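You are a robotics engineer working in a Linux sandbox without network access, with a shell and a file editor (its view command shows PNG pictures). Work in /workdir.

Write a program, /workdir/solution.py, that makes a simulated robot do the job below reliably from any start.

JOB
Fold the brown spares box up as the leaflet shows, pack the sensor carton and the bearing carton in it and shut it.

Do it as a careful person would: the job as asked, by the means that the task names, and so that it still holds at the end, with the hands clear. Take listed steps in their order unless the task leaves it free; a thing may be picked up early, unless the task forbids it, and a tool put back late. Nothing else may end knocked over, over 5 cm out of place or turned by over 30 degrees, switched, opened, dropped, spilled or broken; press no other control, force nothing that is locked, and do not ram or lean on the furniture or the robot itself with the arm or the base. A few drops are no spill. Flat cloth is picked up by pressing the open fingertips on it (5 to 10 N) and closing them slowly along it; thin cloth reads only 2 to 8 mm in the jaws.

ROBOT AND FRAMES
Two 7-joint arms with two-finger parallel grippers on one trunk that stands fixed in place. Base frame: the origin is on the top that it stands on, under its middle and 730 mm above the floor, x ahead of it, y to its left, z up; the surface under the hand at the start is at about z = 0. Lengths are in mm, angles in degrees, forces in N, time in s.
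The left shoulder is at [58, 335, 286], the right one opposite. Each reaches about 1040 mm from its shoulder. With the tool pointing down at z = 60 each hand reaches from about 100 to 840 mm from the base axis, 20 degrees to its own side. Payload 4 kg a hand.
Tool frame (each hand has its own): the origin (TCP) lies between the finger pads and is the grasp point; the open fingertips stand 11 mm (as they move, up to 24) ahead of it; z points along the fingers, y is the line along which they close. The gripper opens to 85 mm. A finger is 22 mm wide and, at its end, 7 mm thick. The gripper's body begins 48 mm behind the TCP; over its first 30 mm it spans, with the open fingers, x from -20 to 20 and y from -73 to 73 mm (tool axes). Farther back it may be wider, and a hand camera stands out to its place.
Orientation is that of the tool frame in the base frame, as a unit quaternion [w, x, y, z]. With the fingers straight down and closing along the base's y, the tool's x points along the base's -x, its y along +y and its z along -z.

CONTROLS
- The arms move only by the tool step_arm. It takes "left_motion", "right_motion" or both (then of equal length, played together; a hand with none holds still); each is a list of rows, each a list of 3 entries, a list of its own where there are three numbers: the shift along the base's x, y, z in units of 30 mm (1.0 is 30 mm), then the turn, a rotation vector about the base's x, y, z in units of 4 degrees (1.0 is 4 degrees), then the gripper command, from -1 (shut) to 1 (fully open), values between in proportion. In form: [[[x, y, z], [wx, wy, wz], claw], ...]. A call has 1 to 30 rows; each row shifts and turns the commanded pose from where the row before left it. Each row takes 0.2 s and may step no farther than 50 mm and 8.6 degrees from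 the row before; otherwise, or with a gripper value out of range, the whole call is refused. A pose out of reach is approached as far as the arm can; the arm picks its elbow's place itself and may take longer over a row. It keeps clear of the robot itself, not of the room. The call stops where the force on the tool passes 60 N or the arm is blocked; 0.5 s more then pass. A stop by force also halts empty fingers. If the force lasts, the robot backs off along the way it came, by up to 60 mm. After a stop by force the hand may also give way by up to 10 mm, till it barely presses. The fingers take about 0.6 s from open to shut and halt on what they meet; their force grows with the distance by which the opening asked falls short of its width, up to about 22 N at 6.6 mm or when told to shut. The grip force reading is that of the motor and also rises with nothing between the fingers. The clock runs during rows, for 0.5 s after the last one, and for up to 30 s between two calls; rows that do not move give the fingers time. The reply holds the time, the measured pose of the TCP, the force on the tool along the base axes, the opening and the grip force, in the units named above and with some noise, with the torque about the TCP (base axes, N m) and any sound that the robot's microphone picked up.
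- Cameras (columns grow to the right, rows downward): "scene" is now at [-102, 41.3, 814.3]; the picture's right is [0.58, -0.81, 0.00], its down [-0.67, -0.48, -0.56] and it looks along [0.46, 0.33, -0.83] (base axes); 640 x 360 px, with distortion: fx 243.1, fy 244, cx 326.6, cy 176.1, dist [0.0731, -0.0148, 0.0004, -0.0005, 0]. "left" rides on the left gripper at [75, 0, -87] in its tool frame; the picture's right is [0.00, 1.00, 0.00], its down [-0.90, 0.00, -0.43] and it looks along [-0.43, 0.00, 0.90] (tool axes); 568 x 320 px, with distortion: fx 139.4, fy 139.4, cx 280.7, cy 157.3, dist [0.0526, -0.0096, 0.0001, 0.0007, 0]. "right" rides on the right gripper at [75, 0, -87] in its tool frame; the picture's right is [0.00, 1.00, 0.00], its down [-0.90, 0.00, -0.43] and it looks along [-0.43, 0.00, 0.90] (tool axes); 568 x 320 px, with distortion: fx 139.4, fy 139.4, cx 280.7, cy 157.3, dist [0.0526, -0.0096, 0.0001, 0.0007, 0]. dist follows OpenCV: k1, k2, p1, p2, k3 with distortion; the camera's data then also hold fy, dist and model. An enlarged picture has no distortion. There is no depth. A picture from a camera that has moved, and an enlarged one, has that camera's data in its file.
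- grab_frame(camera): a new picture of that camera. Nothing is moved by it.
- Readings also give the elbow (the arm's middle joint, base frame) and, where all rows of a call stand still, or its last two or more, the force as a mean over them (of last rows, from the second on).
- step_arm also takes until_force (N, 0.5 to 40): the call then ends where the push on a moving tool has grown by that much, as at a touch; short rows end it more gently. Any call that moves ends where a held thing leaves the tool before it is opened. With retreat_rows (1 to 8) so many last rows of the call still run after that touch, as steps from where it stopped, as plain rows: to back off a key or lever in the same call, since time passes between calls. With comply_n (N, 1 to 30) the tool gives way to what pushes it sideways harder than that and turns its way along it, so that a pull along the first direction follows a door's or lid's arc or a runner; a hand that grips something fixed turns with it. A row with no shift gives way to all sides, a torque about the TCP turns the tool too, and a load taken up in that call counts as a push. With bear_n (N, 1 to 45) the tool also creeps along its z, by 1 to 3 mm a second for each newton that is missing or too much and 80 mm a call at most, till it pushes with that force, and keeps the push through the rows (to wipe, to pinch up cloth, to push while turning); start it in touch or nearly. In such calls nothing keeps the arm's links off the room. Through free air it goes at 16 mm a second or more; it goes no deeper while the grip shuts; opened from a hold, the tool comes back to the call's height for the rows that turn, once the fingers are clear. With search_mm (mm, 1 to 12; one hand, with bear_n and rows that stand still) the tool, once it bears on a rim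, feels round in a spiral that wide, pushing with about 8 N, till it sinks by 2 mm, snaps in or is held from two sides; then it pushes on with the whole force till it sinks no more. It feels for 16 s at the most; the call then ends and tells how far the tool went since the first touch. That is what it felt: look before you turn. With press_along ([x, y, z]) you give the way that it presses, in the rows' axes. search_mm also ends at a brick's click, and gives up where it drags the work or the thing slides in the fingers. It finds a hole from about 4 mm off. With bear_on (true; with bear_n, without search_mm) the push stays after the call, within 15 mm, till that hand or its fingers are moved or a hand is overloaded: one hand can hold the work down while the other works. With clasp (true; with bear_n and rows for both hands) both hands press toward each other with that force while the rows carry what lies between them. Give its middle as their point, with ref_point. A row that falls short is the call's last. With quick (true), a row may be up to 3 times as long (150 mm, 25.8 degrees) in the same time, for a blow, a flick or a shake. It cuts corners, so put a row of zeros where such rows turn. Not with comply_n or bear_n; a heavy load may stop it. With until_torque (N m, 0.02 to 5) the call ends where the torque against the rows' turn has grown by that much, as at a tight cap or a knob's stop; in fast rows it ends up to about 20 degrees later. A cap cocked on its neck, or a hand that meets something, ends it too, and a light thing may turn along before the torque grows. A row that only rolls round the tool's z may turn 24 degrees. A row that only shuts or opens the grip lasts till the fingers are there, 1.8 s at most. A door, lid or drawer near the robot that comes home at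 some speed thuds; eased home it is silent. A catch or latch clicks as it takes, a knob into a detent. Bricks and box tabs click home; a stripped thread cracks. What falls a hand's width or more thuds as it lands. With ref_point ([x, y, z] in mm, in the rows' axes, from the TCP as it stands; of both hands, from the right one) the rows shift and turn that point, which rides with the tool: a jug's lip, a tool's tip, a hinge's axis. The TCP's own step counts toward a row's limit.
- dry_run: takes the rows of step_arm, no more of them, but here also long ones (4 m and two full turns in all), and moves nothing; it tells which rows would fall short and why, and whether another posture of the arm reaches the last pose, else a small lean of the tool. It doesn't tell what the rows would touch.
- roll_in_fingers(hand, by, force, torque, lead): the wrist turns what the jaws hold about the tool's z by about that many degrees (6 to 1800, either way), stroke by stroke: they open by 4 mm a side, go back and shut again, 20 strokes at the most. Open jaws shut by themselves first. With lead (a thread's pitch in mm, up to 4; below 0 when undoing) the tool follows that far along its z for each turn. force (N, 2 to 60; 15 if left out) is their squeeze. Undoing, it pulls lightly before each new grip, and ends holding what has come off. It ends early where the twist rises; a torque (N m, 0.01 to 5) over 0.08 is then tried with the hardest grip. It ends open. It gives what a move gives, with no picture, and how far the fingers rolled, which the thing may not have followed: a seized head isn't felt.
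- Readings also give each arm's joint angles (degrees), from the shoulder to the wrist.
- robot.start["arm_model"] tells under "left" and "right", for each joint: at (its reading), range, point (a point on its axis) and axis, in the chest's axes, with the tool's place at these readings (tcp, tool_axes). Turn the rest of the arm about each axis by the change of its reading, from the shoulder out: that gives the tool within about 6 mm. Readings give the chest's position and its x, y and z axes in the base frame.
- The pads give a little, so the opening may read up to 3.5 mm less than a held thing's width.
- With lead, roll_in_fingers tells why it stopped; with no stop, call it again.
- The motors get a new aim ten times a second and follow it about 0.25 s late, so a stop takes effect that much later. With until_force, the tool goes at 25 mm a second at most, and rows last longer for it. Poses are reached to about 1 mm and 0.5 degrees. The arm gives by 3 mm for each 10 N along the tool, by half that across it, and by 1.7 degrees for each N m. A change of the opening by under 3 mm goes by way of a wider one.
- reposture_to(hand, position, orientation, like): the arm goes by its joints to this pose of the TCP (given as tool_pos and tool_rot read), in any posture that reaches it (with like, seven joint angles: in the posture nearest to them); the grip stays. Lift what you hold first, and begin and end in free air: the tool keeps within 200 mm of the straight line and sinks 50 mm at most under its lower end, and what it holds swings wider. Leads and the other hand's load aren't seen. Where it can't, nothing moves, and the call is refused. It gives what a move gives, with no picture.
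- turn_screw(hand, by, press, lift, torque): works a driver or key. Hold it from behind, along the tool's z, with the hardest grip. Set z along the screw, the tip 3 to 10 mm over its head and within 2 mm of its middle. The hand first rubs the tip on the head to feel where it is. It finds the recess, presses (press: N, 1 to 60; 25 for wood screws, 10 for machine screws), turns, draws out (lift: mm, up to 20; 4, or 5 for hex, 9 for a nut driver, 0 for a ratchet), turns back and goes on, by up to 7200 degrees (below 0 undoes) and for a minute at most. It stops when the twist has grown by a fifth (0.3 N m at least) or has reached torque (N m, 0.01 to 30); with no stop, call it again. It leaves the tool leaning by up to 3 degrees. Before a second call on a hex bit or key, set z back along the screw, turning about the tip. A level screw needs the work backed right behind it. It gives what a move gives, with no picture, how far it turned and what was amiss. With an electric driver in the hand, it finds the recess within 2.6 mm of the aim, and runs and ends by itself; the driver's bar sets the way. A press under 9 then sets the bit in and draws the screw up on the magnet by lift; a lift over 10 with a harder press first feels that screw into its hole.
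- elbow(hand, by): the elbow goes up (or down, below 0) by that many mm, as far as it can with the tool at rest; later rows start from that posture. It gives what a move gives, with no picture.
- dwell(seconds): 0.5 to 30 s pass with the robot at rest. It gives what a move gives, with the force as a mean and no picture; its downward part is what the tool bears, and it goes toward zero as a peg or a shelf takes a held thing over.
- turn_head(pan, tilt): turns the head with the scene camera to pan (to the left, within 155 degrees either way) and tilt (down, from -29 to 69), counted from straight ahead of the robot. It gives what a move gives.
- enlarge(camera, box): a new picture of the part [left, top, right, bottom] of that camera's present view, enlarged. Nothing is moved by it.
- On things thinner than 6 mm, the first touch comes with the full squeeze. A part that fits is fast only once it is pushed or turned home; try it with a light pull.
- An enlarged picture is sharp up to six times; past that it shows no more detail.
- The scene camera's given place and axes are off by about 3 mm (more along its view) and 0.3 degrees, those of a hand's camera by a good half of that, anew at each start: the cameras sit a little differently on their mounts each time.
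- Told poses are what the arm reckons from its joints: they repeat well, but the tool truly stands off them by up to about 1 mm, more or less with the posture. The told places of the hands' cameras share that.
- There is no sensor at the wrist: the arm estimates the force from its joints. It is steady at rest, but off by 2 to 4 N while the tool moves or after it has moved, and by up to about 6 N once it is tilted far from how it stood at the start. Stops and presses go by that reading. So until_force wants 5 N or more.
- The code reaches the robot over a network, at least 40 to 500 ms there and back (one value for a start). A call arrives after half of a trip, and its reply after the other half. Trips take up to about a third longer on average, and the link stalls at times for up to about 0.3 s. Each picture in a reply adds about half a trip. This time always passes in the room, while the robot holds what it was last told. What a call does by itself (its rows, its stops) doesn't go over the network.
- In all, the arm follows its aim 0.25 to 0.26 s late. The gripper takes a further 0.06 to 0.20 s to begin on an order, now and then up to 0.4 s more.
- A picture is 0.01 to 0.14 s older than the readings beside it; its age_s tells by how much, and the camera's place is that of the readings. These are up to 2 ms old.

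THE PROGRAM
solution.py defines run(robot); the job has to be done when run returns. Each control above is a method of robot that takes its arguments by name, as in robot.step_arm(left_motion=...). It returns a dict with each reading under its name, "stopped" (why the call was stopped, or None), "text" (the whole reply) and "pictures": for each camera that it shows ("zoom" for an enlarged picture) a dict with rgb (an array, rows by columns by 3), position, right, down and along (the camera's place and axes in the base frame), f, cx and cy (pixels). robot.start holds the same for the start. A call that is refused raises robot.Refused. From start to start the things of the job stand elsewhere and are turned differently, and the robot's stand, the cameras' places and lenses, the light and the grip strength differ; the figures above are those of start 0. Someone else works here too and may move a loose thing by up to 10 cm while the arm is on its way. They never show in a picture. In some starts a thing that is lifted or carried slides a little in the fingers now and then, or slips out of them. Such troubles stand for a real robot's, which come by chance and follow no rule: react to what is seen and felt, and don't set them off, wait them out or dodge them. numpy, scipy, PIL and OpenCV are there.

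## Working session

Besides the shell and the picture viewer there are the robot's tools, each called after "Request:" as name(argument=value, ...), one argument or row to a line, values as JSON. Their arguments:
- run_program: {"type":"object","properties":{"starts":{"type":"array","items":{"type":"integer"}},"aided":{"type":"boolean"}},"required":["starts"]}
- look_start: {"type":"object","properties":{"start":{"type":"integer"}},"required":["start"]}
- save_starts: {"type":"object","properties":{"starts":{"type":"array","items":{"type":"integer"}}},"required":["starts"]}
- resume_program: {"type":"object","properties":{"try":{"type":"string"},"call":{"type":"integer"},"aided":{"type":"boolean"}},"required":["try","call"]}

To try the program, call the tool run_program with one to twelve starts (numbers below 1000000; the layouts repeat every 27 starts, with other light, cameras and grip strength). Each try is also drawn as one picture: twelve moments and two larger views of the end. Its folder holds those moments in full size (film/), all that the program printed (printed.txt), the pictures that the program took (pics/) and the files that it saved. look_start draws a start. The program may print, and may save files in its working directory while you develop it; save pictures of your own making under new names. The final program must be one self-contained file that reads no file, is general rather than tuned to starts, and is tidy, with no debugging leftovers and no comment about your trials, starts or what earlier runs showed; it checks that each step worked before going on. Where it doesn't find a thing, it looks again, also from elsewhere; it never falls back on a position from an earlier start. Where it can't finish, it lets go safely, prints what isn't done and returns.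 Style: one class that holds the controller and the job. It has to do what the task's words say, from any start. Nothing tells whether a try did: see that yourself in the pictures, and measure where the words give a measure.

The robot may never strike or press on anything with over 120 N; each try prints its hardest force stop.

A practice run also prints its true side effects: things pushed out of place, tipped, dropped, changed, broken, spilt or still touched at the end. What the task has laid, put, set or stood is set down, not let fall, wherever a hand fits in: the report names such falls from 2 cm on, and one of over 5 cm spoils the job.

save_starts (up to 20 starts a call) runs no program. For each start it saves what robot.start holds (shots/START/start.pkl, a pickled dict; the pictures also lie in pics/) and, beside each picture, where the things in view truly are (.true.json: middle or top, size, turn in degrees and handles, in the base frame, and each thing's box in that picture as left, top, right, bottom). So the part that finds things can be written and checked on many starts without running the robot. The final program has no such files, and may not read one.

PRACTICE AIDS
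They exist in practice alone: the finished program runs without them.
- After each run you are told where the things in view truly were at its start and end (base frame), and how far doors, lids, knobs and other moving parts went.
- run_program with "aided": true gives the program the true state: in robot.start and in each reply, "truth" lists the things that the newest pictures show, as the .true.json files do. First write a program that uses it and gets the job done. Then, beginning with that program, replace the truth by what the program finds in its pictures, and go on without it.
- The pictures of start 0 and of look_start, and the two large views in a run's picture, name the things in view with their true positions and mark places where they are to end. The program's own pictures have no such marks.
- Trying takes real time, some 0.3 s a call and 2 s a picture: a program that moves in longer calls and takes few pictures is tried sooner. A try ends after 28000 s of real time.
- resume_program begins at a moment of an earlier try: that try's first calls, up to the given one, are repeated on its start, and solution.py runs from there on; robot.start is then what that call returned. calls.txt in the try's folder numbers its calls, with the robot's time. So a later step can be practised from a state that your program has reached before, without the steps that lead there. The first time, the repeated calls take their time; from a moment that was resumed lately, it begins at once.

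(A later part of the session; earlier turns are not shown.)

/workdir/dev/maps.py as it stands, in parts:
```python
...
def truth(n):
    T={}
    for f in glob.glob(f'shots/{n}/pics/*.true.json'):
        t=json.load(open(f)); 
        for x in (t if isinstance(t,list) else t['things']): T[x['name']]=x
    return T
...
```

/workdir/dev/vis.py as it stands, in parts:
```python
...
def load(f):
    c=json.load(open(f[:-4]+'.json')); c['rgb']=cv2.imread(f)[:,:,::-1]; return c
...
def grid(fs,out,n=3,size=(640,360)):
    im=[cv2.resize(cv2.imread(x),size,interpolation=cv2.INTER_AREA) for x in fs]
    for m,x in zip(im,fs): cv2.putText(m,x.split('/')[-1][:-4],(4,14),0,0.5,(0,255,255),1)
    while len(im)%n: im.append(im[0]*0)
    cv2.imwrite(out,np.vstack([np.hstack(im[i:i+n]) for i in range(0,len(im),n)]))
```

View /workdir/pics/m0.png

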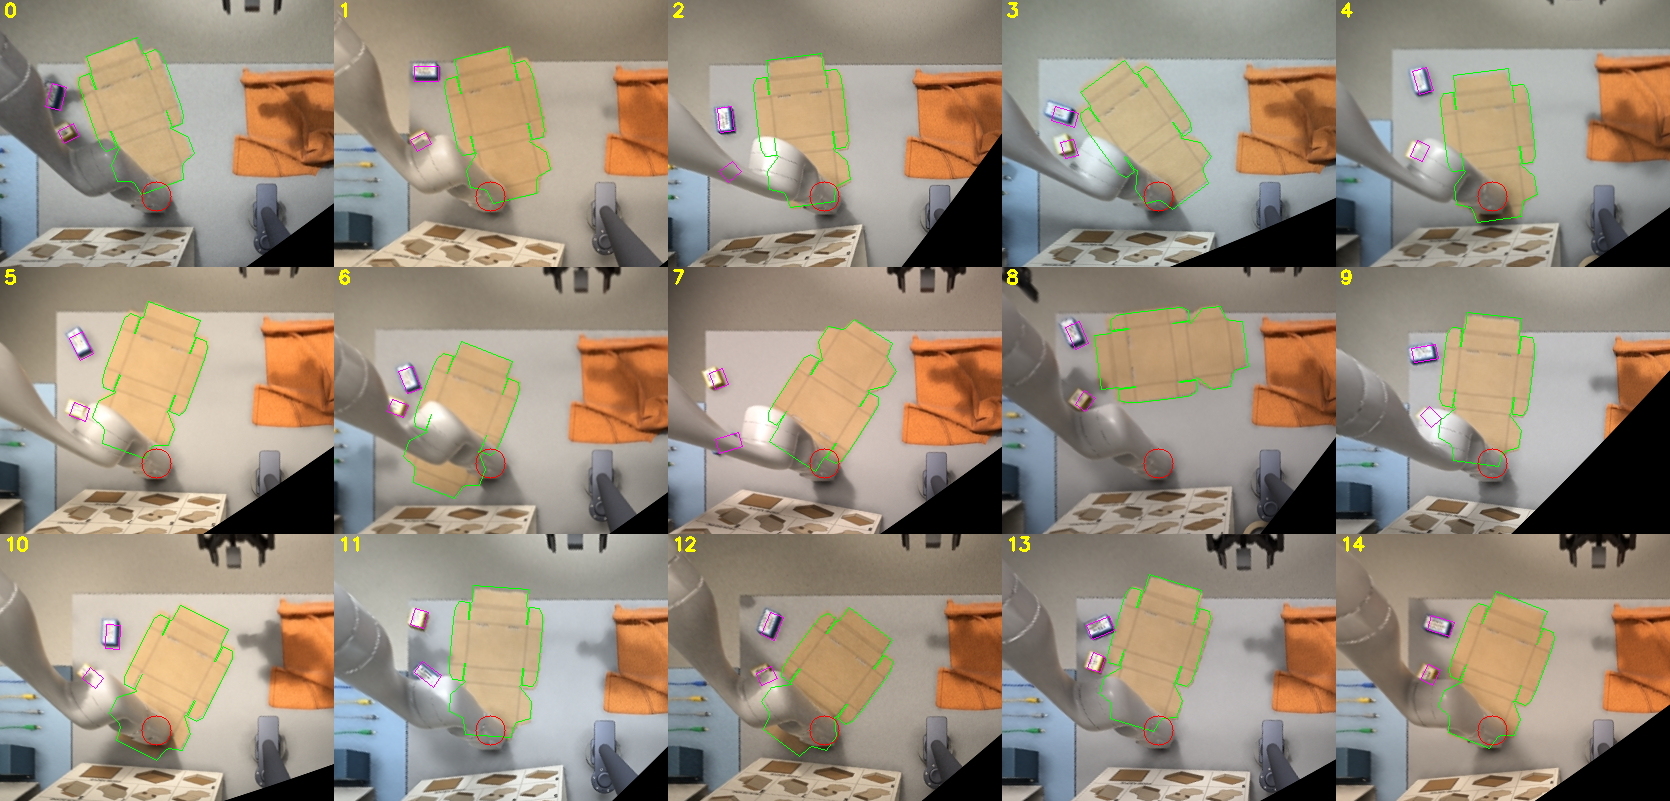

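```bash
cd /workdir; for r in 018 019 020 021 022 023 030 031; do echo "== $r"; sed -n '/^def run(robot)/,$p' runs/${r}_start11/solution.py; done; for r in 018 022 023; do echo == $r; cut -c1-200 runs/${r}_start11/printed.txt; done
```

```text
== 018
def run(robot):
    s=Mech(robot); s.snap(); s.box(); s.holder='left'
    s.fold('right',(-86.3,0),-U,48,0,170,hold=6)
    s.aside('left'); s.hold('right',-35,0); s.rep('held','right')
    h='left'; H=np.array([86.3,0,1.5]); n=U; L=48; e=lambda a:n*cos(a)+UP*sin(a); c=[-11,0,23.8]
    P=lambda a:s.at(H+np.interp(a,[110,140],[32,39])*e(a)+1.5*e(a-90),grip(0,n*20),c,0)
    s.travel(h,P(55)); s.go(h,*[P(a) for a in range(65,136,7)],v=8)
    for a in range(142,185,7): s.go(h,P(a),v=3); s.rep(f'  over {a}',h)
    s.wait(6); s.go(h,*[P(a) for a in np.linspace(180,75,8)],v=15); s.rep('set')
    s.zoom()
== 019
def run(robot):
    s=Mech(robot); s.snap(); s.box(); s.holder='right'
    s.ear('left',1,-1)
    s.aside('right'); s.hold('left',30,10); s.rep('held','left')
    s.ear('right',-1,-1)
    s.aside('left'); s.hold('right',-35,40,lean=[-15,15],cam=90); s.rep('held','right')
    s.zoom()
    s.front('left')
    s.zoom()
== 020
def run(robot):
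    s=Mech(robot); s.snap(); s.box(); s.holder='right'
    s.nudge('left',1,86,-20)
    s.ear('left',1,-1)
    s.nudge('left',1,93,-20)
    s.aside('right'); s.hold('left',30,10); s.rep('held','left')
    s.nudge('right',-1,86,-20)
    s.ear('right',-1,-1)
    s.nudge('right',-1,93,-20)
    s.aside('left'); s.hold('right',-10,30,lean=[-10,20],cam=90); s.rep('held','right')
    s.zoom()
    s.front('left')
    s.zoom()
== 021
def run(robot):
    s=Mech(robot); s.snap(); s.box(); s.holder='right'; h='left'
    print(s.tip(h,[0,0,reach(20)]),s.r['left_grip_force'])
    s.go(h,(None,None,0),(None,None,0),(None,None,0)); s.rep('shut',h); print(s.r['left_grip_force'])
    for i in range(8):
        s.shift(h,[0,-0.5,1.2]); s.rep(f'up {i}',h)
    s.zoom()
== 022
def run(robot):
    s=Mech(robot); s.snap(); s.box(); s.holder='right'; h='left'; s.w[h]=0
    s.wait(1); s.rep('wait',h)
    for i in range(3):
        s.shift(h,[0,-0.5,1.2]); s.rep(f'up {i}',h)
    for i in range(7):
        s.shift(h,[0,0,-2.5]); s.rep(f'down {i}',h)
    s.go(h,(None,None,25),(None,None,25),(None,None,25),(None,None,25)); s.rep('open',h)
    s.shift(h,[0,0,60]); s.rep('off',h)
    s.zoom(c='left',p=(0,-60,20),half=60)
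== 023
def run(robot):
    s=Mech(robot); s.snap(); s.box(); s.holder='right'; h='left'
    s.travel(h,s.at([10,-59,58],grip(0),w=0),z=90)
    for z in (49,46,43,40):
        s.go(h,s.at([10,-59,z],grip(0),w=0),v=3); s.rep(f'press {z}',h)
    s.shift(h,[0,0,44]); s.rep('off',h)
    s.aside('right')
    s.carry('left',(400,245),92); s.aside('left')
    s.hold('right',-25,-10); s.rep('held','right')
    s.ear('left',1,1,z=14,lean=[10,-8])
    s.aside('left')
    s.hold('right',-35,150); s.rep('held','right')
    s.fold('left',(82,172),U,40,0,177,tilt=-V*15)
    s.aside('right'); s.hold('left',25,-10); s.rep('held','left')
    s.ear('right',-1,1,z=14)
    s.aside('right'); s.hold('left',25,135,lean=[15,-15]); s.rep('held','left')
    s.fold('right',(-82,185),-U,40,0,177)
    s.fold('right',(-40,238),V,39,90,177)
    s.zoom((0,100,20),200)
== 030
def run(robot):
    s=Mech(robot); s.snap(); s.box(); s.w['left']=30
    s.fence('left')
    s.shut('right')
    s.wait(5); s.rep('end'); s.zoom((0,0,40),150)
== 031
def run(robot):
    s=Mech(robot); s.snap(); s.box(); s.holder='left'
    s.fold('right',(-40,238),V,39,90,115,edge=0); 
    s.aside('right')
    s.pinch('left',20,(10,0)); s.slide('left',(370,260),105)
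    s.lift('right'); s.backwall('right')
    s.unpinch('left'); s.fence('left')
    s.shut('right')
    s.wait(5); s.rep('end'); s.zoom((0,0,40),150)
== 018
  bite edge 0.5 z 0.1 f0 12.2 f 8.7 t=55 | RS=76 LS=30 @362,273,1 y84 t0
  over 142 t=65 r: e[-1.8  0.7  1.7] F[-7.   1.3  2.9] w0.0 | RS=76 LS=137 LFE=-4 LBE=-4 @363,273,1 y84 t0
  over 149 t=66 r: e[-2.3  0.6  3.1] F[-9.1  1.8  4.4] w0.0 | RS=76 LS=141 LFE=-13 LBE=-13 @363,273,1 y84 t0
  over 156 t=67 r: e[-3.2  0.5  5.3] F[-10.9   1.2   8.6] w0.0 | RS=76 LS=145 LFE=-23 LBE=-23 @363,273,1 y84 t0
  over 163 t=68 r: e[-3.2  0.3  7.3] F[-11.8   1.1  12.6] w0.0 | RS=76 LS=150 LFE=-37 LBE=-37 @363,273,1 y84 t0
  over 170 t=69 r: e[-1.7  0.7  6.4] F[-8.8  3.6  9.4] w0.0 | RS=76 LS=159 LFE=-70 LBE=-70 @363,273,1 y84 t0
  held t=76 r: e[-1.3  0.5  6.1] F[-8.1  3.7  9.8] w0.0 | RS=76 LS=159 LFE=-74 LBE=-74 @363,274,1 y84 t0
  set t=78 | RS=76 LS=94 LFE=-41 LBE=-41 @363,274,1 y84 t0
held t=84 r: e[0. 0. 0.] F[-4.4  4.2 19. ] w0.0 | RS=76 LS=94 LFE=-41 LBE=-41 @364,275,2 y84 t0
  over 142 t=89 l: e[ 3.5 -0.   1.6] F[7.5 1.7 2.3] w0.0 | RS=136 LS=94 RFE=-3 LFE=-41 RBE=-3 LBE=-41 @364,275,1 y84 t0
  over 149 t=90 l: e[ 3.9 -0.1  2.9] F[8.  3.8 6.5] w0.0 | RS=141 LS=94 RFE=-13 LFE=-41 RBE=-13 LBE=-41 @364,275,1 y84 t0
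  over 156 t=92 l: e[4.5 0.1 4.9] F[8.1 2.2 9.7] w0.0 | RS=146 LS=94 RFE=-24 LFE=-41 RBE=-24 LBE=-41 @364,275,1 y84 t0
  over 163 t=92 l: e[ 4.4 -0.1  6.2] F[ 8.6  3.5 13.8] w0.0 | RS=151 LS=94 RFE=-42 LFE=-41 RBE=-42 LBE=-41 @364,275,1 y84 t0
  over 170 t=94 l: e[ 3.2 -0.2  5.7] F[ 7.5  5.  14.6] w0.0 | RS=160 LS=94 RFE=-73 LFE=-41 RBE=-73 LBE=-41 @364,275,1 y84 t0
  over 177 t=95 l: e[ 3.6 -0.2 10. ] F[ 7.9  5.8 23.8] w0.0 | RS=160 LS=94 RFE=-76 LFE=-41 RBE=-76 LBE=-41 @364,275,1 y84 t0
  over 184 t=96 l: e[ 3.5 -0.3 14.3] F[ 8.   6.7 37.3] w0.0 | RS=161 LS=94 RFE=-79 LFE=-41 RBE=-79 LBE=-41 @364,275,1 y84 t0
set t=104 | RS=96 LS=94 RFE=-45 LFE=-41 RBE=-45 LBE=-41 @364,275,1 y84 t0
== 022
wait t=197 l: e[-0.5 -1.6 -0.4] F[ 3.8  4.2 -8.5] w9.7 | RS=90 LS=90 RFE=90 RBE=-45 LBE=-41 FW=90 WT=71 IW=109 @372,283,3 y83 t1
up 0 t=198 l: e[-0.5 -1.  -1.1] F[ 2.8  2.9 -8.9] w9.7 | RS=90 LS=90 RFE=90 RBE=-45 LBE=-41 FW=90 WT=71 IW=110 BW=2 @373,283,3 y83 t1
up 1 t=199 l: e[-0.6 -0.6 -1.9] F[  2.3   4.6 -10.6] w9.7 | RS=90 LS=90 RFE=90 RBE=-45 LBE=-41 FW=90 WT=70 IW=110 BW=2 @373,283,3 y83 t2
up 2 t=200 l: e[-0.6 -0.1 -2.6] F[  2.4   4.2 -11. ] w9.7 | RS=90 LS=90 RFE=90 RBE=-45 LBE=-41 FW=90 WT=70 IW=110 BW=2 @373,283,4 y83 t2
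down 0 t=201 l: e[-0.6 -0.6 -1.1] F[ 2.4  4.1 -9. ] w9.7 | RS=90 LS=90 RFE=90 RBE=-45 LBE=-41 FW=90 WT=70 IW=110 BW=2 @373,283,3 y83 t2
down 1 t=202 l: e[-0.5 -1.1 -0.7] F[ 1.9  3.7 -6.6] w9.2 | RS=90 LS=90 RFE=90 RBE=-45 LBE=-41 FW=90 WT=71 IW=109 @373,283,2 y83 t1
down 2 t=202 l: e[-0.6 -1.4  0.6] F[ 1.7  3.8 -4. ] w9.2 | RS=90 LS=90 RFE=90 RBE=-45 LBE=-41 FW=90 WT=71 IW=109 @373,283,1 y83 t0
down 3 t=203 l: e[-0.7 -1.4  3.1] F[ 1.3  3.2 -0.4] w9.2 | RS=90 LS=90 RFE=90 RBE=-45 LBE=-41 FW=90 WT=72 IW=109 @373,283,1 y83 t0
down 4 t=204 l: e[-0.7 -1.4  5.6] F[2.7 4.5 7.5] w9.2 | RS=90 LS=90 RFE=90 RBE=-45 LBE=-41 FW=90 WT=72 IW=108 @373,283,1 y83 t0
down 5 t=205 l: e[-0.6 -1.5  8. ] F[ 1.7  5.3 12.1] w9.2 | RS=90 LS=90 RFE=90 RBE=-45 LBE=-41 FW=90 WT=72 IW=108 @373,283,1 y83 t0
down 6 t=206 l: e[-0.7 -1.5 10.5] F[ 2.1  8.1 18.6] w9.2 | RS=90 LS=90 RFE=90 RBE=-45 LBE=-41 FW=90 WT=72 IW=108 @373,283,1 y83 t0
open t=208 l: e[-0.7 -1.4 10.6] F[0.1 0.1 2.2] w25.3 | RS=90 LS=90 RFE=90 RBE=-45 LBE=-41 FW=90 WT=75 IW=104 @373,283,1 y83 t0
off t=209 l: e[-0.7 -3.8  3.8] F[ 0.5 -2.8  1.3] w25.3 | RS=90 LS=90 RFE=90 RBE=-45 LBE=-41 FW=90 WT=76 IW=103 @373,283,1 y83 t0
== 023
press 49 t=211 l: e[-0.6 -0.7  1.6] F[-1.4  0.3  3.6] w0.0 | RS=90 LS=90 RBE=-45 LBE=-41 FW=90 WT=79 IW=100 @373,283,1 y83 t0
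   >> ['heard: click, click']
press 46 t=212 l: e[-0.6 -0.7  4.2] F[-1.1  2.6  9.7] w0.0 | RS=90 LS=90 RBE=-45 LBE=-41 FW=89 WT=81 IW=98 @373,283,1 y83 t0
press 43 t=213 l: e[-0.6 -0.7  7.1] F[-1.1  4.6 16.6] w0.0 | RS=90 LS=90 RBE=-45 LBE=-41 FW=89 WT=81 IW=98 @373,283,1 y83 t0
press 40 t=214 l: e[-0.6 -0.5  9.4] F[-1.3  6.1 22.5] w0.0 | RS=90 LS=90 RBE=-45 LBE=-41 FW=89 WT=86 IW=94 @373,283,1 y83 t0
off t=215 l: e[-0.1 -0.7 -0.8] F[-1.  -1.1 -0.4] w0.0 | RS=90 LS=90 RBE=-45 LBE=-41 FW=89 WT=86 IW=93 @373,283,1 y83 t0
carried t=225 l: e[-0.6  0.1 -0.3] F[1.2 2.3 0.1] w30.4 | RS=90 LS=90 RBE=-44 LBE=-41 FW=89 WT=86 IW=93 @400,244,2 y92 t0
held t=230 r: e[0. 0. 0.] F[-4.1  5.3 16.3] w0.0 | RS=90 LS=90 RBE=-44 LBE=-41 FW=89 WT=86 IW=93 @401,245,2 y92 t0
  swept t=237 l: e[-0.3  0.  -0. ] F[-0.3  0.3  2.9] w0.0 | RS=90 LS=90 RBE=151 LBE=-41 FW=89 WT=86 IW=93 @402,246,1 y92 t0
  set t=244 | RS=90 LS=90 RBE=87 LBE=-41 FW=89 WT=86 IW=93 @402,247,1 y92 t0
held t=250 r: e[0. 0. 0.] F[-4.2  2.2 20.8] w0.0 | RS=90 LS=90 RBE=87 LBE=-41 FW=89 WT=86 IW=93 @402,247,2 y92 t0
  bite edge 0.5 z -0.5 f0 21.2 f 10.7 t=258 | RS=90 LS=90 RBE=87 LBE=-41 FW=89 WT=86 IW=93 RW=35 @404,246,2 y92 t0
  held t=276 l: e[0.7 0.7 5.3] F[ 3.6 -3.4 14.8] w0.0 | RS=90 LS=90 RBE=87 LBE=-41 FW=89 WT=86 IW=93 RW=172 @404,247,2 y92 t0
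  set t=278 | RS=90 LS=90 RBE=87 LBE=-41 FW=89 WT=86 IW=93 RW=101 @404,247,2 y92 t0
held t=284 l: e[0. 0. 0.] F[ 0.7  3.1 24. ] w0.0 | RS=90 LS=90 RBE=87 LBE=-41 FW=89 WT=86 IW=93 RW=101 @404,246,2 y92 t0
  swept t=291 r: e[-0.5 -0.2  0.3] F[1.  1.8 0.3] w0.0 | RS=90 LS=90 RBE=87 LBE=144 FW=89 WT=86 IW=93 RW=101 @404,246,1 y92 t0
  set t=298 | RS=90 LS=90 RBE=87 LBE=83 FW=89 WT=86 IW=93 RW=101 @404,246,1 y92 t0
held t=304 l: e[0. 0. 0.] F[-0.5 -0.1 25.5] w0.0 | RS=90 LS=90 RBE=87 LBE=83 FW=89 WT=86 IW=93 RW=101 @404,247,2 y92 t0
  bite edge 0.8 z 0.0 f0 10.6 f 7.6 t=312 | RS=90 LS=90 RBE=87 LBE=83 FW=89 WT=86 IW=93 RW=101 LW=30 @404,246,2 y92 t0
  held t=330 r: e[-0.4 -0.8  6.6] F[-5.2  3.1 11.7] w0.0 | RS=90 LS=90 RBE=87 LBE=83 FW=89 WT=86 IW=93 RW=101 LW=172 @404,246,2 y92 t0
  set t=332 | RS=90 LS=90 RBE=87 LBE=83 FW=89 WT=86 IW=93 RW=101 LW=101 @404,246,2 y92 t0
  bite edge 0.5 z 0.0 f0 9.4 f -0.1 t=342 | RS=90 LS=90 RBE=87 LBE=83 FW=89 WT=86 IW=93 RW=101 LW=101 @405,248,2 y93 t0
  bite edge -1.8 z 0.1 f0 8.0 f 1.1 t=351 | RS=90 LS=90 RBE=87 LBE=83 FW=89 WT=86 IW=93 RW=101 LW=101 @407,251,2 y94 t0
  bite edge -4.2 z 0.1 f0 7.3 f 10.5 t=360 | RS=90 LS=90 RBE=87 LBE=83 FW=89 WT=86 IW=93 RW=101 LW=101 FL=27 @408,254,2 y95 t0
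  held t=378 r: e[-0.3 -0.5  7.5] F[-0.6  3.  13.2] w0.0 | RS=90 LS=90 RBE=87 LBE=83 FW=89 WT=86 IW=93 RW=101 LW=101 FL=162 @408,254,2 y95 t0
  set t=380 | RS=90 LS=90 RBE=87 LBE=83 FW=89 WT=86 IW=93 RW=101 LW=101 FL=95 @408,254,2 y95 t0
```

View /workdir/pics/m1.png

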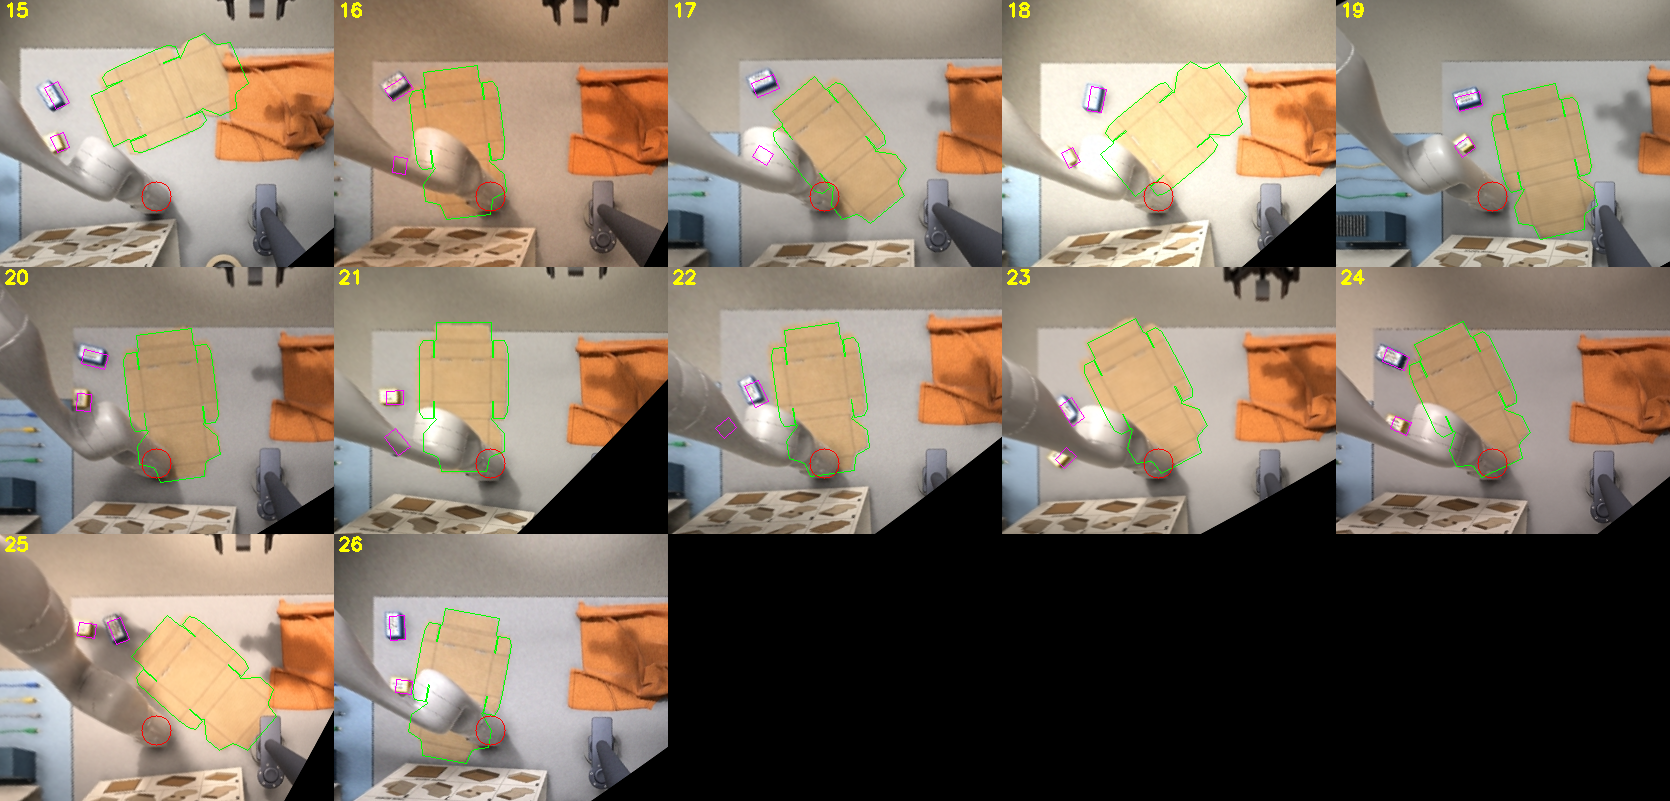

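```bash
cd /workdir; python3 - <<'E'
import sys; sys.path.insert(0,'dev'); from vis import *
fs=[f'shots/{n}/pics/000_left.png' for n in (11,14,25,8,18,16)]+[f'shots/{n}/pics/000_right.png' for n in (15,18,19)]
grid(fs,'pics/g.png',3,(568,320))
from maps import truth
T=truth(15)
for k,v in T.items():
    if 'spares box ' not in k: print(k,v)
print(T['brown spares box lid'])
E
```

```text
brown spares box {'name': 'brown spares box', 'centre': [353.0, 336.0, 2.0], 'size': [173.0, 133.0, 3.0], 'yaw': -157.0, 'tilt': 0, 'foot_top_z': [0.0, 3.0], 'box': [84, 136, 170, 200]}
sensor carton {'name': 'sensor carton', 'centre': [363.0, 630.0, 10.0], 'size': [72.0, 44.0, 19.0], 'yaw': 30.0, 'tilt': 0, 'foot_top_z': [0.0, 19.0], 'box': [216, 161, 244, 187]}
bearing carton {'name': 'bearing carton', 'centre': [222.0, 619.0, 10.0], 'size': [50.0, 40.0, 20.0], 'yaw': -157.0, 'tilt': 0, 'foot_top_z': [0.0, 20.0], 'box': [204, 115, 232, 141]}
orange t-shirt {'name': 'orange t-shirt', 'centre': [315.0, -52.0, 13.0], 'corners': [[492.0, -227.0, 8.0], [484.0, 114.0, 16.0], [181.0, 146.0, 7.0], [219.0, -180.0, 14.0]], 'top_z': 71.0, 'own_corners': [[484.0, 114.0, 16.0], [492.0, -227.0, 8.0], [273.0, -180.0, 1.0], [175.0, 136.0, 5.0]], 'lies_open': 0.55, 'neck': [212.0, -144.0, 2.0], 'box': [-27, 105, 72, 212]}
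yellow plug {'name': 'yellow plug', 'centre': [204.0, 845.0, 6.0], 'size': [12.0, 12.0, 46.0], 'yaw': -90.0, 'tilt': 90, 'foot_top_z': [0.0, 12.0], 'box': [297, 118, 319, 124]}
blue plug {'name': 'blue plug', 'centre': [249.0, 835.0, 6.0], 'size': [12.0, 12.0, 46.0], 'yaw': -90.0, 'tilt': 90, 'foot_top_z': [0.0, 12.0], 'box': [292, 135, 313, 140]}
grey plug {'name': 'grey plug', 'centre': [159.0, 832.0, 6.0], 'size': [12.0, 12.0, 44.0], 'yaw': 90.0, 'tilt': 90, 'foot_top_z': [0.0, 12.0], 'box': [293, 99, 315, 105]}
green plug {'name': 'green plug', 'centre': [114.0, 841.0, 6.0], 'size': [12.0, 12.0, 46.0], 'yaw': -90.0, 'tilt': 90, 'foot_top_z': [0.0, 12.0], 'box': [297, 77, 322, 83]}
{'name': 'brown spares box lid', 'centre': [421.0, 175.0, 3.0], 'moves': 'turns', 'axis': [-0.92, -0.39, 0.0], 'pivot': [397.0, 231.0, 2.0], 'now': 0.3, 'shut_open': [90.0, 0.0], 'box': [46, 163, 123, 216]}
```

View /workdir/pics/g.png

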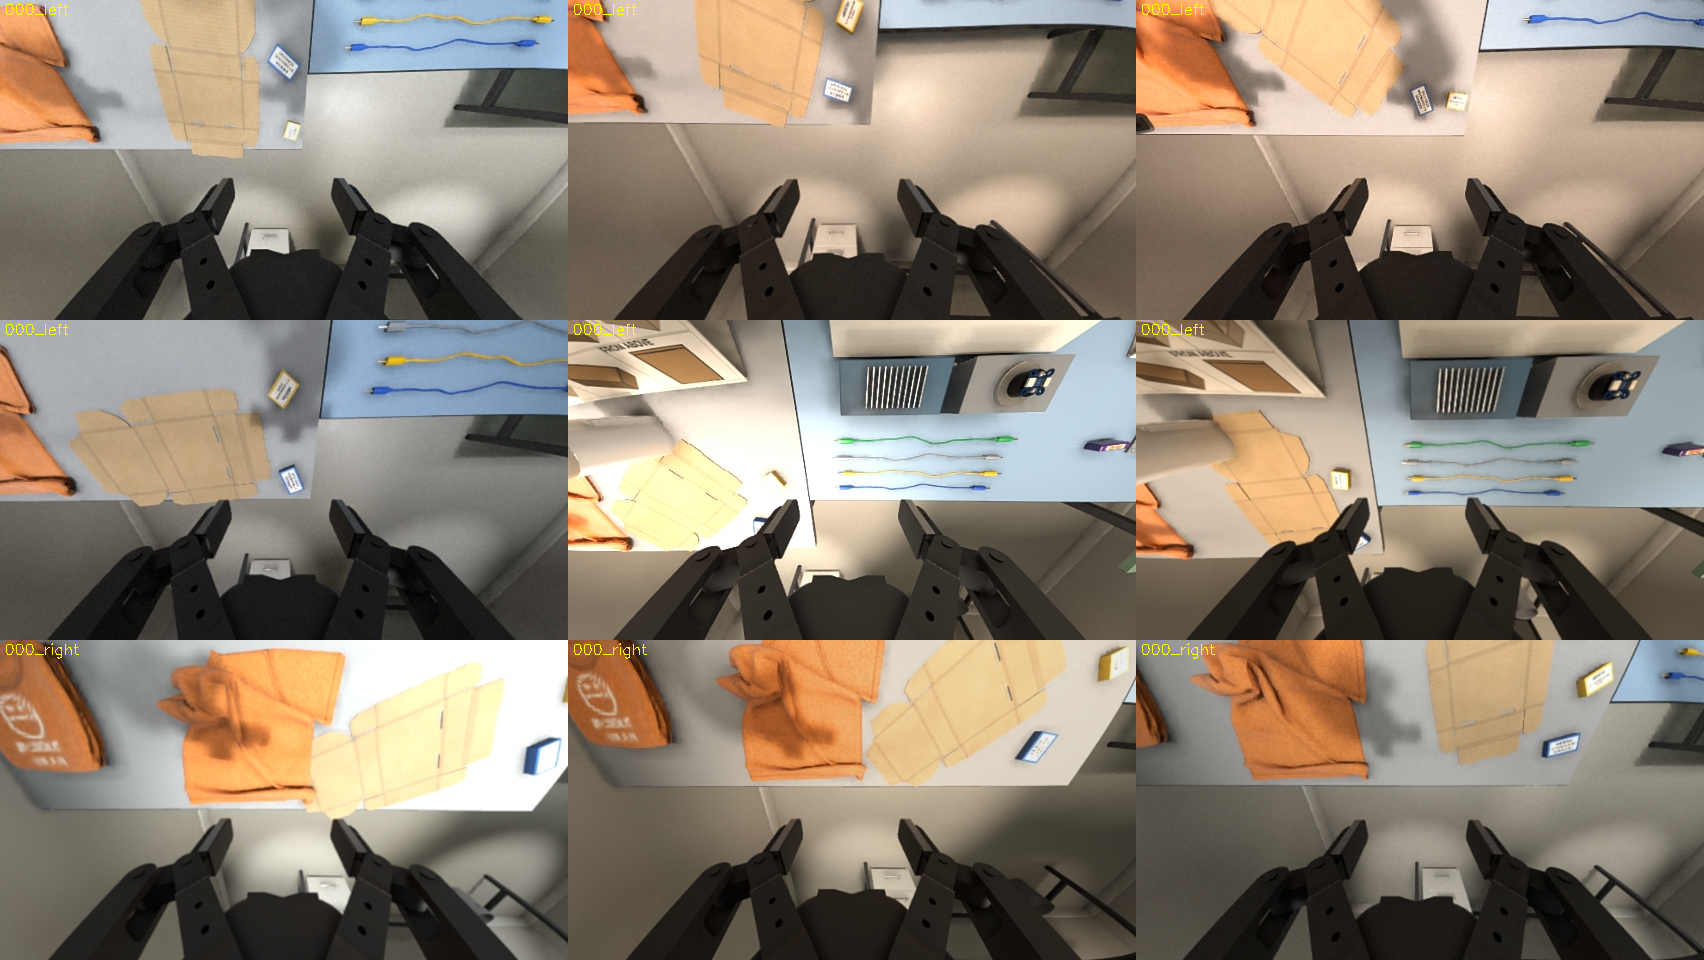

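```bash
cd /workdir; for r in 019 020 021 033; do echo == $r; cut -c1-190 runs/${r}_start11/printed.txt; done; tail -3 runs/033_start11/calls.txt | cut -c1-300; python3 -c "
import pickle; s=pickle.load(open('shots/0/start.pkl','rb')); print(list(s.keys())); print(s['text'][:300]); import cv2,scipy,numpy,sys; print(cv2.__version__,scipy.__version__,numpy.__version__,sys.version)"; cat runs/033_start11/pics/298_zoom.json
```

```text
== 019
  swept t=111 l: e[  7.7 -14.9   5.4] F[ 15.4 -17.8   2.9] w0.0 | RS=99 LS=94 RFE=31 LFE=-41 RBE=-45 LBE=-41 FW=-3 WT=3 @338,256,2 y86 t1
  set t=118 | RS=93 LS=94 RFE=5 LFE=-41 RBE=-45 LBE=-41 @342,256,2 y85 t0
held t=124 l: e[0. 0. 0.] F[-0.1  0.2 25.4] w0.0 | RS=93 LS=94 RFE=5 LFE=-41 RBE=-45 LBE=-41 @342,255,2 y85 t0
  swept t=130 r: e[0.  0.1 0.8] F[ 0.9 -2.1  0.3] w0.0 | RS=93 LS=88 RFE=5 LFE=133 RBE=-45 LBE=-41 @339,261,2 y83 t0
  set t=138 | RS=93 LS=86 RFE=5 LFE=76 RBE=-44 LBE=-41 @339,260,2 y83 t0
held t=146 r: e[0. 0. 0.] F[-0.1 -1.3 16.2] w0.0 | RS=93 LS=82 RFE=5 LFE=76 RBE=-44 LBE=-41 @339,260,2 y83 t0
  under t=151 l: e[ 1.5 -4.2  0.8] F[  0.9 -10.1   0.1] w49.3 | RS=92 LS=82 RFE=5 LFE=76 RBE=-44 LBE=-41 @338,261,2 y83 t0
  (-140, 22, 33, 50) t=153 l: e[ 3.6 -2.9 -2.1] F[ 3.3 -7.3 -5.3] w48.8 | RS=85 LS=85 RFE=6 LFE=76 RBE=-46 LBE=-40 FW=-3 WT=11 IW=42 BW=3 @337,262,5 y84 t3
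  (-117, 45, 36, 50) t=154 l: e[ 4.3 -4.8 -1.4] F[  4.5 -13.4  -4.3] w51.3 | RS=87 LS=91 RFE=6 LFE=76 RBE=-51 LBE=-40 FW=-4 WT=8 IW=53 BW=8 @333,263,12 y85 t8
  (-68, 74, 48, 50) t=156 l: e[  4.1 -16.6  -0.1] F[  4.7 -27.5   1. ] w53.2 | RS=85 LS=85 RFE=6 LFE=76 RBE=-51 LBE=-39 FW=-4 WT=7 IW=58 BW=2 @325,265,4 y87 t2
   stop: stopped in row 7 (left hand): the arm was blocked; the commanded pose is now the measured one
  (-32, 58, 38, 47) t=160 l: e[0. 0. 0.] F[ 1.3 -9.4 -1.1] w48.4 | RS=84 LS=85 RFE=7 LFE=76 RBE=-49 LBE=-39 FW=-5 WT=6 IW=62 BW=2 @324,266,3 y88 t2
   stop: stopped in row 7 (left hand): the arm was blocked; the commanded pose is now the measured one
  (-28, 42, 22, 44) t=162 l: e[0. 0. 0.] F[ 1.4 -6.5 -1.1] w45.5 | RS=85 LS=85 RFE=8 LFE=76 RBE=-49 LBE=-39 FW=-6 WT=6 IW=66 BW=2 @323,266,4 y88 t2
   stop: stopped in row 6 (left hand): the arm was blocked; the commanded pose is now the measured one
  (-34, 26, 8, 35) t=164 l: e[0. 0. 0.] F[ 0.1 -5.3 -3.5] w36.3 | RS=86 LS=86 RFE=8 LFE=76 RBE=-52 LBE=-38 FW=-8 WT=6 IW=70 BW=4 @321,267,6 y88 t4
   stop: stopped in row 6 (left hand): the arm was blocked; the commanded pose is now the measured one
  (-45, 18, 0, 23) t=167 l: e[0. 0. 0.] F[ 0.8 -4.  -2.4] w23.1 | RS=86 LS=87 RFE=9 LFE=76 RBE=-54 LBE=-39 FW=-9 WT=6 IW=72 BW=4 @319,267,6 y88 t4
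   stop: stopped in row 5 (left hand): the arm was blocked; the commanded pose is now the measured one
  (-58, 18, 0, 10) t=169 l: e[0. 0. 0.] F[ 0.7 -5.1 -2.3] w10.3 | RS=85 LS=85 RFE=10 LFE=76 RBE=-59 LBE=-39 FW=-8 WT=5 IW=72 BW=2 @309,266,4 y89 t2
== 020
   travel short left [ 5.  -0.4 19. ] [4.8, 26.1, 5.3, 126.1, -3.4, 27.6, -80.6]
  nudge t=108 l: e[-5.3 -4.2 17.6] F[-6.9  3.  40.6] w0.0 | RS=96 LS=94 RFE=-45 LFE=-41 RBE=-45 LBE=-41 @369,278,1 y84 t0
  -10 t=113 l: e[-0.9  0.  -0.5] F[ 0.1 -0.4  0.3] w0.0 | RS=95 LS=94 RFE=-4 LFE=-41 RBE=-45 LBE=-41 @369,278,1 y84 t0
  40 t=114 l: e[-0.2 -0.6  0. ] F[ 3.  -0.9  0.2] w0.0 | RS=93 LS=94 RFE=46 LFE=-41 RBE=-45 LBE=-41 @369,278,1 y84 t0
  90 t=116 l: e[-1.3  0.   0. ] F[ 0.5 -1.5 -0.7] w0.0 | RS=92 LS=94 RFE=105 LFE=-41 RBE=-45 LBE=-41 @369,278,1 y84 t0
  swept t=118 l: e[-1.2  0.3  0.2] F[ 0.4 -2.5  1.2] w0.0 | RS=91 LS=94 RFE=142 LFE=-41 RBE=-45 LBE=-41 @369,278,1 y84 t0
  set t=125 | RS=88 LS=94 RFE=82 LFE=-41 RBE=-45 LBE=-41 @369,278,1 y84 t0
  nudge t=128 l: e[ 3.8 -0.7  0.2] F[9.5 1.9 1.3] w0.0 | RS=92 LS=94 RFE=82 LFE=-41 RBE=-45 LBE=-41 @369,278,2 y84 t0
held t=134 l: e[0. 0. 0.] F[-1.   3.  24.7] w0.0 | RS=92 LS=94 RFE=82 LFE=-41 RBE=-45 LBE=-41 @368,277,1 y83 t0
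  nudge t=138 r: e[ 0.2 -0.7  1.5] F[1.5 0.3 0. ] w0.0 | RS=92 LS=86 RFE=82 LFE=-41 RBE=-45 LBE=-41 @368,277,1 y83 t0
  -10 t=142 r: e[ 0.2 -0.3  0.7] F[-0.6  1.5 -0.6] w0.0 | RS=92 LS=86 RFE=82 LFE=-10 RBE=-45 LBE=-41 @368,277,1 y83 t0
  40 t=144 r: e[ 0.3 -1.1  2. ] F[-2.9 -0.9  0. ] w0.0 | RS=92 LS=87 RFE=82 LFE=38 RBE=-45 LBE=-41 @368,277,1 y83 t0
  90 t=146 r: e[-0.2 -1.2  1.1] F[-0.7 -0.5 -0.2] w0.0 | RS=92 LS=92 RFE=82 LFE=98 RBE=-45 LBE=-41 @368,277,1 y83 t0
  swept t=148 r: e[ 0.3 -0.5  1.6] F[ 1.7 -0.1  2.4] w0.0 | RS=92 LS=88 RFE=82 LFE=142 RBE=-45 LBE=-41 @368,277,1 y83 t0
  set t=155 | RS=92 LS=87 RFE=82 LFE=82 RBE=-45 LBE=-41 @368,277,1 y83 t0
  nudge t=159 r: e[-0.6 -0.6  1.4] F[-1.  -0.2  0.9] w0.0 | RS=92 LS=92 RFE=82 LFE=82 RBE=-45 LBE=-41 @368,277,1 y83 t0
held t=167 r: e[0. 0. 0.] F[-4.1  1.7 16.2] w0.0 | RS=92 LS=92 RFE=82 LFE=82 RBE=-45 LBE=-41 @369,279,2 y83 t0
  under t=172 l: e[ 0.9 -5.   1.7] F[  0.  -11.8   1.5] w49.5 | RS=92 LS=92 RFE=82 RBE=-45 LBE=-41 @369,281,1 y83 t0
  (-140, 22, 33, 50) t=174 l: e[ 1.2 -3.5  1.3] F[ 1.2 -7.6  1.2] w51.7 | RS=90 LS=90 RFE=82 RBE=-45 LBE=-41 FW=14 WT=14 IW=13 @369,282,1 y83 t0
  (-117, 45, 36, 50) t=176 l: e[ 0.8 -2.   0.8] F[ 0.2 -6.8  1.1] w51.3 | RS=90 LS=90 RFE=82 RBE=-45 LBE=-41 FW=21 WT=40 IW=14 @369,282,1 y83 t0
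  (-68, 74, 48, 50) t=178 l: e[ 0.4 -0.8  0.5] F[ 0.  -4.1 -1. ] w50.4 | RS=87 LS=87 RFE=88 RBE=-45 LBE=-41 FW=76 WT=27 IW=5 @369,282,1 y83 t0
  (-32, 58, 38, 47) t=180 l: e[-0.1 -1.6  1.6] F[ 1.2 -4.1  3.6] w47.5 | RS=88 LS=88 RFE=91 RBE=-45 LBE=-41 FW=91 WT=61 IW=12 @369,282,1 y83 t0
  (-28, 42, 22, 44) t=182 l: e[-0.  -0.8  0.8] F[-0.2 -4.8  5.4] w45.1 | RS=90 LS=89 RFE=91 RBE=-45 LBE=-41 FW=91 WT=92 IW=11 @369,282,1 y83 t0
  (-34, 26, 8, 35) t=184 l: e[-0.1  1.1  1.3] F[-1.3 -1.4  4.9] w36.1 | RS=90 LS=90 RFE=90 RBE=-45 LBE=-41 FW=90 WT=98 IW=29 @369,282,1 y83 t0
   stop: stopped in row 3 (left hand): the held thing left the tool; the commanded pose is now the measured one
  (-45, 18, 0, 23) t=186 l: e[0. 0. 0.] F[ 0.4 -1.2  0. ] w24.0 | RS=90 LS=90 RFE=90 RBE=-45 LBE=-41 FW=90 WT=98 IW=54 @369,282,1 y83 t0
  (-58, 18, 0, 10) t=187 l: e[-0.5  5.   0.7] F[0.3 7.2 5. ] w20.0 | RS=90 LS=90 RFE=90 RBE=-45 LBE=-41 FW=89 WT=96 IW=63 @369,282,1 y83 t0
== 021
[  6.7 -57.7  19.1] 29.7
shut t=188 l: e[ 0.  -0.4  0.1] F[0.7 6.4 5.5] w20.0 | RS=90 LS=90 RFE=90 RBE=-45 LBE=-41 FW=89 WT=96 IW=64 @370,283,1 y83 t0
29.0
up 0 t=189 l: e[-0.  -0.3 -1.1] F[-1.2  6.8  2.6] w20.0 | RS=90 LS=90 RFE=90 RBE=-45 LBE=-41 FW=89 WT=95 IW=64 @370,283,1 y83 t0
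up 1 t=190 l: e[ 0.2 -0.1 -2.2] F[-1.9  7.   0.4] w19.6 | RS=90 LS=90 RFE=90 RBE=-45 LBE=-41 FW=89 WT=95 IW=65 @370,283,1 y83 t0
up 2 t=191 l: e[ 0.3  0.2 -3.5] F[-0.7  7.2 -2.1] w19.6 | RS=90 LS=90 RFE=90 RBE=-45 LBE=-41 FW=89 WT=94 IW=66 @370,283,1 y83 t0
up 3 t=192 l: e[ 0.4  0.3 -4.7] F[-0.8  6.6 -3.4] w19.6 | RS=90 LS=90 RFE=90 RBE=-45 LBE=-41 FW=89 WT=93 IW=67 @371,283,1 y83 t0
up 4 t=192 l: e[ 0.5  0.2 -5.7] F[-0.2  5.9 -5.5] w19.1 | RS=90 LS=90 RFE=90 RBE=-45 LBE=-41 FW=89 WT=92 IW=68 @371,283,2 y83 t0
up 5 t=193 l: e[ 0.5  0.4 -6. ] F[-0.4  5.2 -5.7] w18.7 | RS=90 LS=90 RFE=90 RBE=-45 LBE=-41 FW=89 WT=90 IW=72 @371,283,2 y83 t1
up 6 t=194 l: e[ 0.4  0.4 -5.8] F[ 1.   6.3 -5.8] w18.0 | RS=90 LS=90 RFE=90 RBE=-45 LBE=-41 FW=88 WT=87 IW=77 @372,283,3 y83 t1
up 7 t=196 l: e[ 0.4 -1.5 -5.1] F[ 2.2  4.7 -4.1] w13.6 | RS=90 LS=90 RFE=90 RBE=-45 LBE=-41 FW=89 WT=74 IW=98 BW=2 @372,283,3 y83 t1
== 033
fence t=435 l: e[0. 0. 0.] F[-0.6 -1.   7.1] w85.6 | RS=90 LS=89 RBE=87 LBE=86 FW=89 WT=85 IW=94 BW=45 RW=101 LW=97 FL=61 @370,260,2 y105 t0
[ -0.3 -61.6  52.3]
  48 t=445 r: e[ 1.3  0.6 -1.2] F[2.7 1.7 1.1] w0.0 | RS=90 LS=89 RBE=90 LBE=90 FW=89 WT=85 IW=94 BW=90 LID=50 RW=101 LW=97 FL=61 @370,260,2 y105 t0
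  turned t=448 r: e[ 1.4  0.8 -1.6] F[ 2.9  0.4 -0.7] w0.0 | RS=90 LS=89 RBE=90 LBE=90 FW=89 WT=85 IW=94 BW=90 LID=49 RW=101 LW=97 FL=61 @370,260,2 y105 t0
  opened t=451 r: e[ 0.9  0.4 -1.6] F[0.3 0.5 1.1] w85.1 | RS=90 LS=89 RBE=90 LBE=90 FW=89 WT=85 IW=94 BW=90 LID=49 RW=101 LW=97 FL=61 @370,260,2 y105 t0
  astride t=453 r: e[ 1.6  1.2 -1.8] F[ 1.8  0.8 -0.6] w85.1 | RS=90 LS=89 RBE=90 LBE=90 FW=90 WT=85 IW=94 BW=90 LID=54 RW=101 LW=97 FL=61 @370,260,3 y105 t1
  62 t=454 r: e[ 1.4  0.9 -1.1] F[2.3 2.2 0.7] w85.1 | RS=90 LS=89 RBE=90 LBE=90 FW=89 WT=85 IW=94 BW=90 LID=62 RW=101 LW=97 FL=61 @370,260,2 y105 t0
  unheld t=455 r: e[ 0.8  0.1 -1. ] F[1.9 0.2 2.1] w85.1 | RS=90 LS=89 RBE=90 LBE=90 FW=89 WT=85 IW=94 BW=90 LID=61 RW=101 LW=97 FL=61 @371,260,2 y105 t0
  at flap t=457 r: e[ 1.   0.6 -1.3] F[ 2.  -0.4  1.1] w85.1 l: e[-0.4 -0.8  0.8] F[-1.3 -2.3 -1.1] w85.1 | RS=90 LS=89 RBE=90 LBE=90 FW=89 WT=85 IW=94 BW=90 LID=62 RW=101 LW=97 FL=61 @371,2
  80 t=459 r: e[ 1.2  0.9 -1.5] F[2.5 0.8 0.8] w85.1 l: e[-0.1 -1.1  1.1] F[-1.7 -2.8 -0.1] w85.1 | RS=90 LS=89 RBE=90 LBE=90 FW=89 WT=85 IW=94 BW=90 LID=62 RW=101 LW=97 FL=73 @371,260,2 y10
  125 t=461 r: e[ 1.3  1.7 -0.9] F[1.  3.2 2.2] w85.6 l: e[ 0.4 -2.3  0. ] F[-0.1 -6.5 -1. ] w85.1 | RS=90 LS=89 RBE=90 LBE=90 FW=89 WT=85 IW=94 BW=89 LID=64 RW=101 LW=97 FL=108 @368,260,2 y
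  in t=464 r: e[1.4 1.3 0.2] F[1.7 3.3 4.1] w86.5 l: e[-0.  -1.8  0.8] F[ 1.1 -5.9  0.6] w85.1 | RS=90 LS=89 RBE=90 LBE=90 FW=89 WT=85 IW=94 BW=90 LID=74 RW=101 LW=97 FL=107 @368,260,2 y105 
  left off t=467 r: e[ 0.9  0.6 -0.9] F[0.6 1.  1.5] w85.1 | RS=90 LS=89 RBE=89 LBE=89 FW=89 WT=85 IW=94 BW=86 LID=78 RW=101 LW=97 @374,261,2 y105 t0
  80 t=468 r: e[ 1.5 -0.3 -1.5] F[0.5 0.8 1.8] w85.1 | RS=90 LS=89 RBE=89 LBE=89 FW=89 WT=85 IW=94 BW=86 LID=84 RW=101 LW=97 @376,262,2 y105 t0
  86 t=470 r: e[ 1.4 -0.2 -1.8] F[0.4 0.2 2. ] w85.1 | RS=90 LS=89 RBE=89 LBE=89 FW=89 WT=85 IW=94 BW=87 LID=90 RW=101 LW=97 @377,262,2 y105 t0
  91 t=471 r: e[ 1.2  0.2 -1. ] F[0.7 0.6 2.5] w85.1 | RS=90 LS=89 RBE=89 LBE=90 FW=89 WT=85 IW=94 BW=88 LID=94 RW=101 LW=97 @378,262,2 y105 t0
  95 t=472 r: e[ 1.1 -1.4  1.3] F[1.6 0.5 4.6] w86.0 | RS=90 LS=90 RBE=89 LBE=90 FW=89 WT=85 IW=94 BW=88 LID=96 RW=101 LW=97 @378,262,2 y105 t0
  held t=478 r: e[ 1.2 -1.4  1.3] F[1.6 0.1 5. ] w86.0 | RS=90 LS=90 RBE=89 LBE=90 FW=89 WT=85 IW=94 BW=88 LID=96 RW=101 LW=97 @378,262,2 y105 t0
  84 t=480 r: e[ 1.5 -0.9 -1. ] F[ 0.7  0.7 -0.4] w85.1 | RS=90 LS=90 RBE=89 LBE=89 FW=89 WT=85 IW=94 BW=88 LID=96 RW=101 LW=97 @378,261,2 y105 t0
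  74 t=481 r: e[ 1.3  0.1 -1.6] F[ 1.  -0.9 -1.4] w85.1 | RS=90 LS=90 RBE=89 LBE=89 FW=89 WT=85 IW=94 BW=88 LID=96 RW=101 LW=97 @378,261,2 y105 t0
  back t=483 r: e[ 1.9  0.1 -2.1] F[ 1.9 -0.9  0.9] w85.1 | RS=90 LS=90 RBE=89 LBE=89 FW=89 WT=85 IW=94 BW=88 LID=96 RW=101 LW=97 @378,261,2 y105 t0
  off t=486 r: e[ 1.6  0.6 -1.3] F[ 1.4 -1.2 -1.3] w85.1 | RS=90 LS=90 RBE=89 LBE=89 FW=89 WT=85 IW=94 BW=88 LID=96 RW=101 LW=97 @378,261,2 y105 t0
end t=497 | RS=90 LS=90 RBE=89 LBE=89 FW=89 WT=85 IW=94 BW=88 LID=96 RW=101 LW=97 @378,261,2 y105 t0
249 486.4 s step_arm
250 497.1 s dwell
251 497.2 s enlarge
['stopped', 'text', 'time_s', 'left_tool_pos', 'left_tool_rot', 'left_force', 'left_ft_torque', 'left_gripper_width', 'left_grip_force', 'left_joint angles', 'left_elbow', 'right_tool_pos', 'right_tool_rot', 'right_force', 'right_ft_torque', 'right_gripper_width', 'right_grip_force', 'right_joint angles', 'right_elbow', 'chest position', 'chest axes', 'head pan, tilt', 'pictures', 'arm_model']
time_s: 0.0
left_tool_pos: [413.1, 608.2, 296.2]
left_tool_rot: [0.0, 0.001, 1.0, 0.001]
left_force: [0.0, 0.0, 0.0]
left_ft_torque: [0.0, 0.0, 0.0]
left_gripper_width: 85.3
left_grip_force: 0.0
left_joint angles: [-21.6, 20.6, 24.3, 84.5, -8.5, 76.7, -133.4]
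left_elbow: [198.0, 390.9, 679.2]
right_
4.12.0 1.16.1 2.3.5 3.13.15 (main, Aug  5 2026, 12:25:43) [GCC 15.3.0]
{"position": [-110.0, 47.7, 811.9], "right": [0.6899, -0.7239, 0.0], "down": [-0.6127, -0.584, -0.5325], "along": [0.3855, 0.3674, -0.8464], "f": 1392.8, "cx": 56.6, "cy": 192.1, "age_s": 0.022}
```

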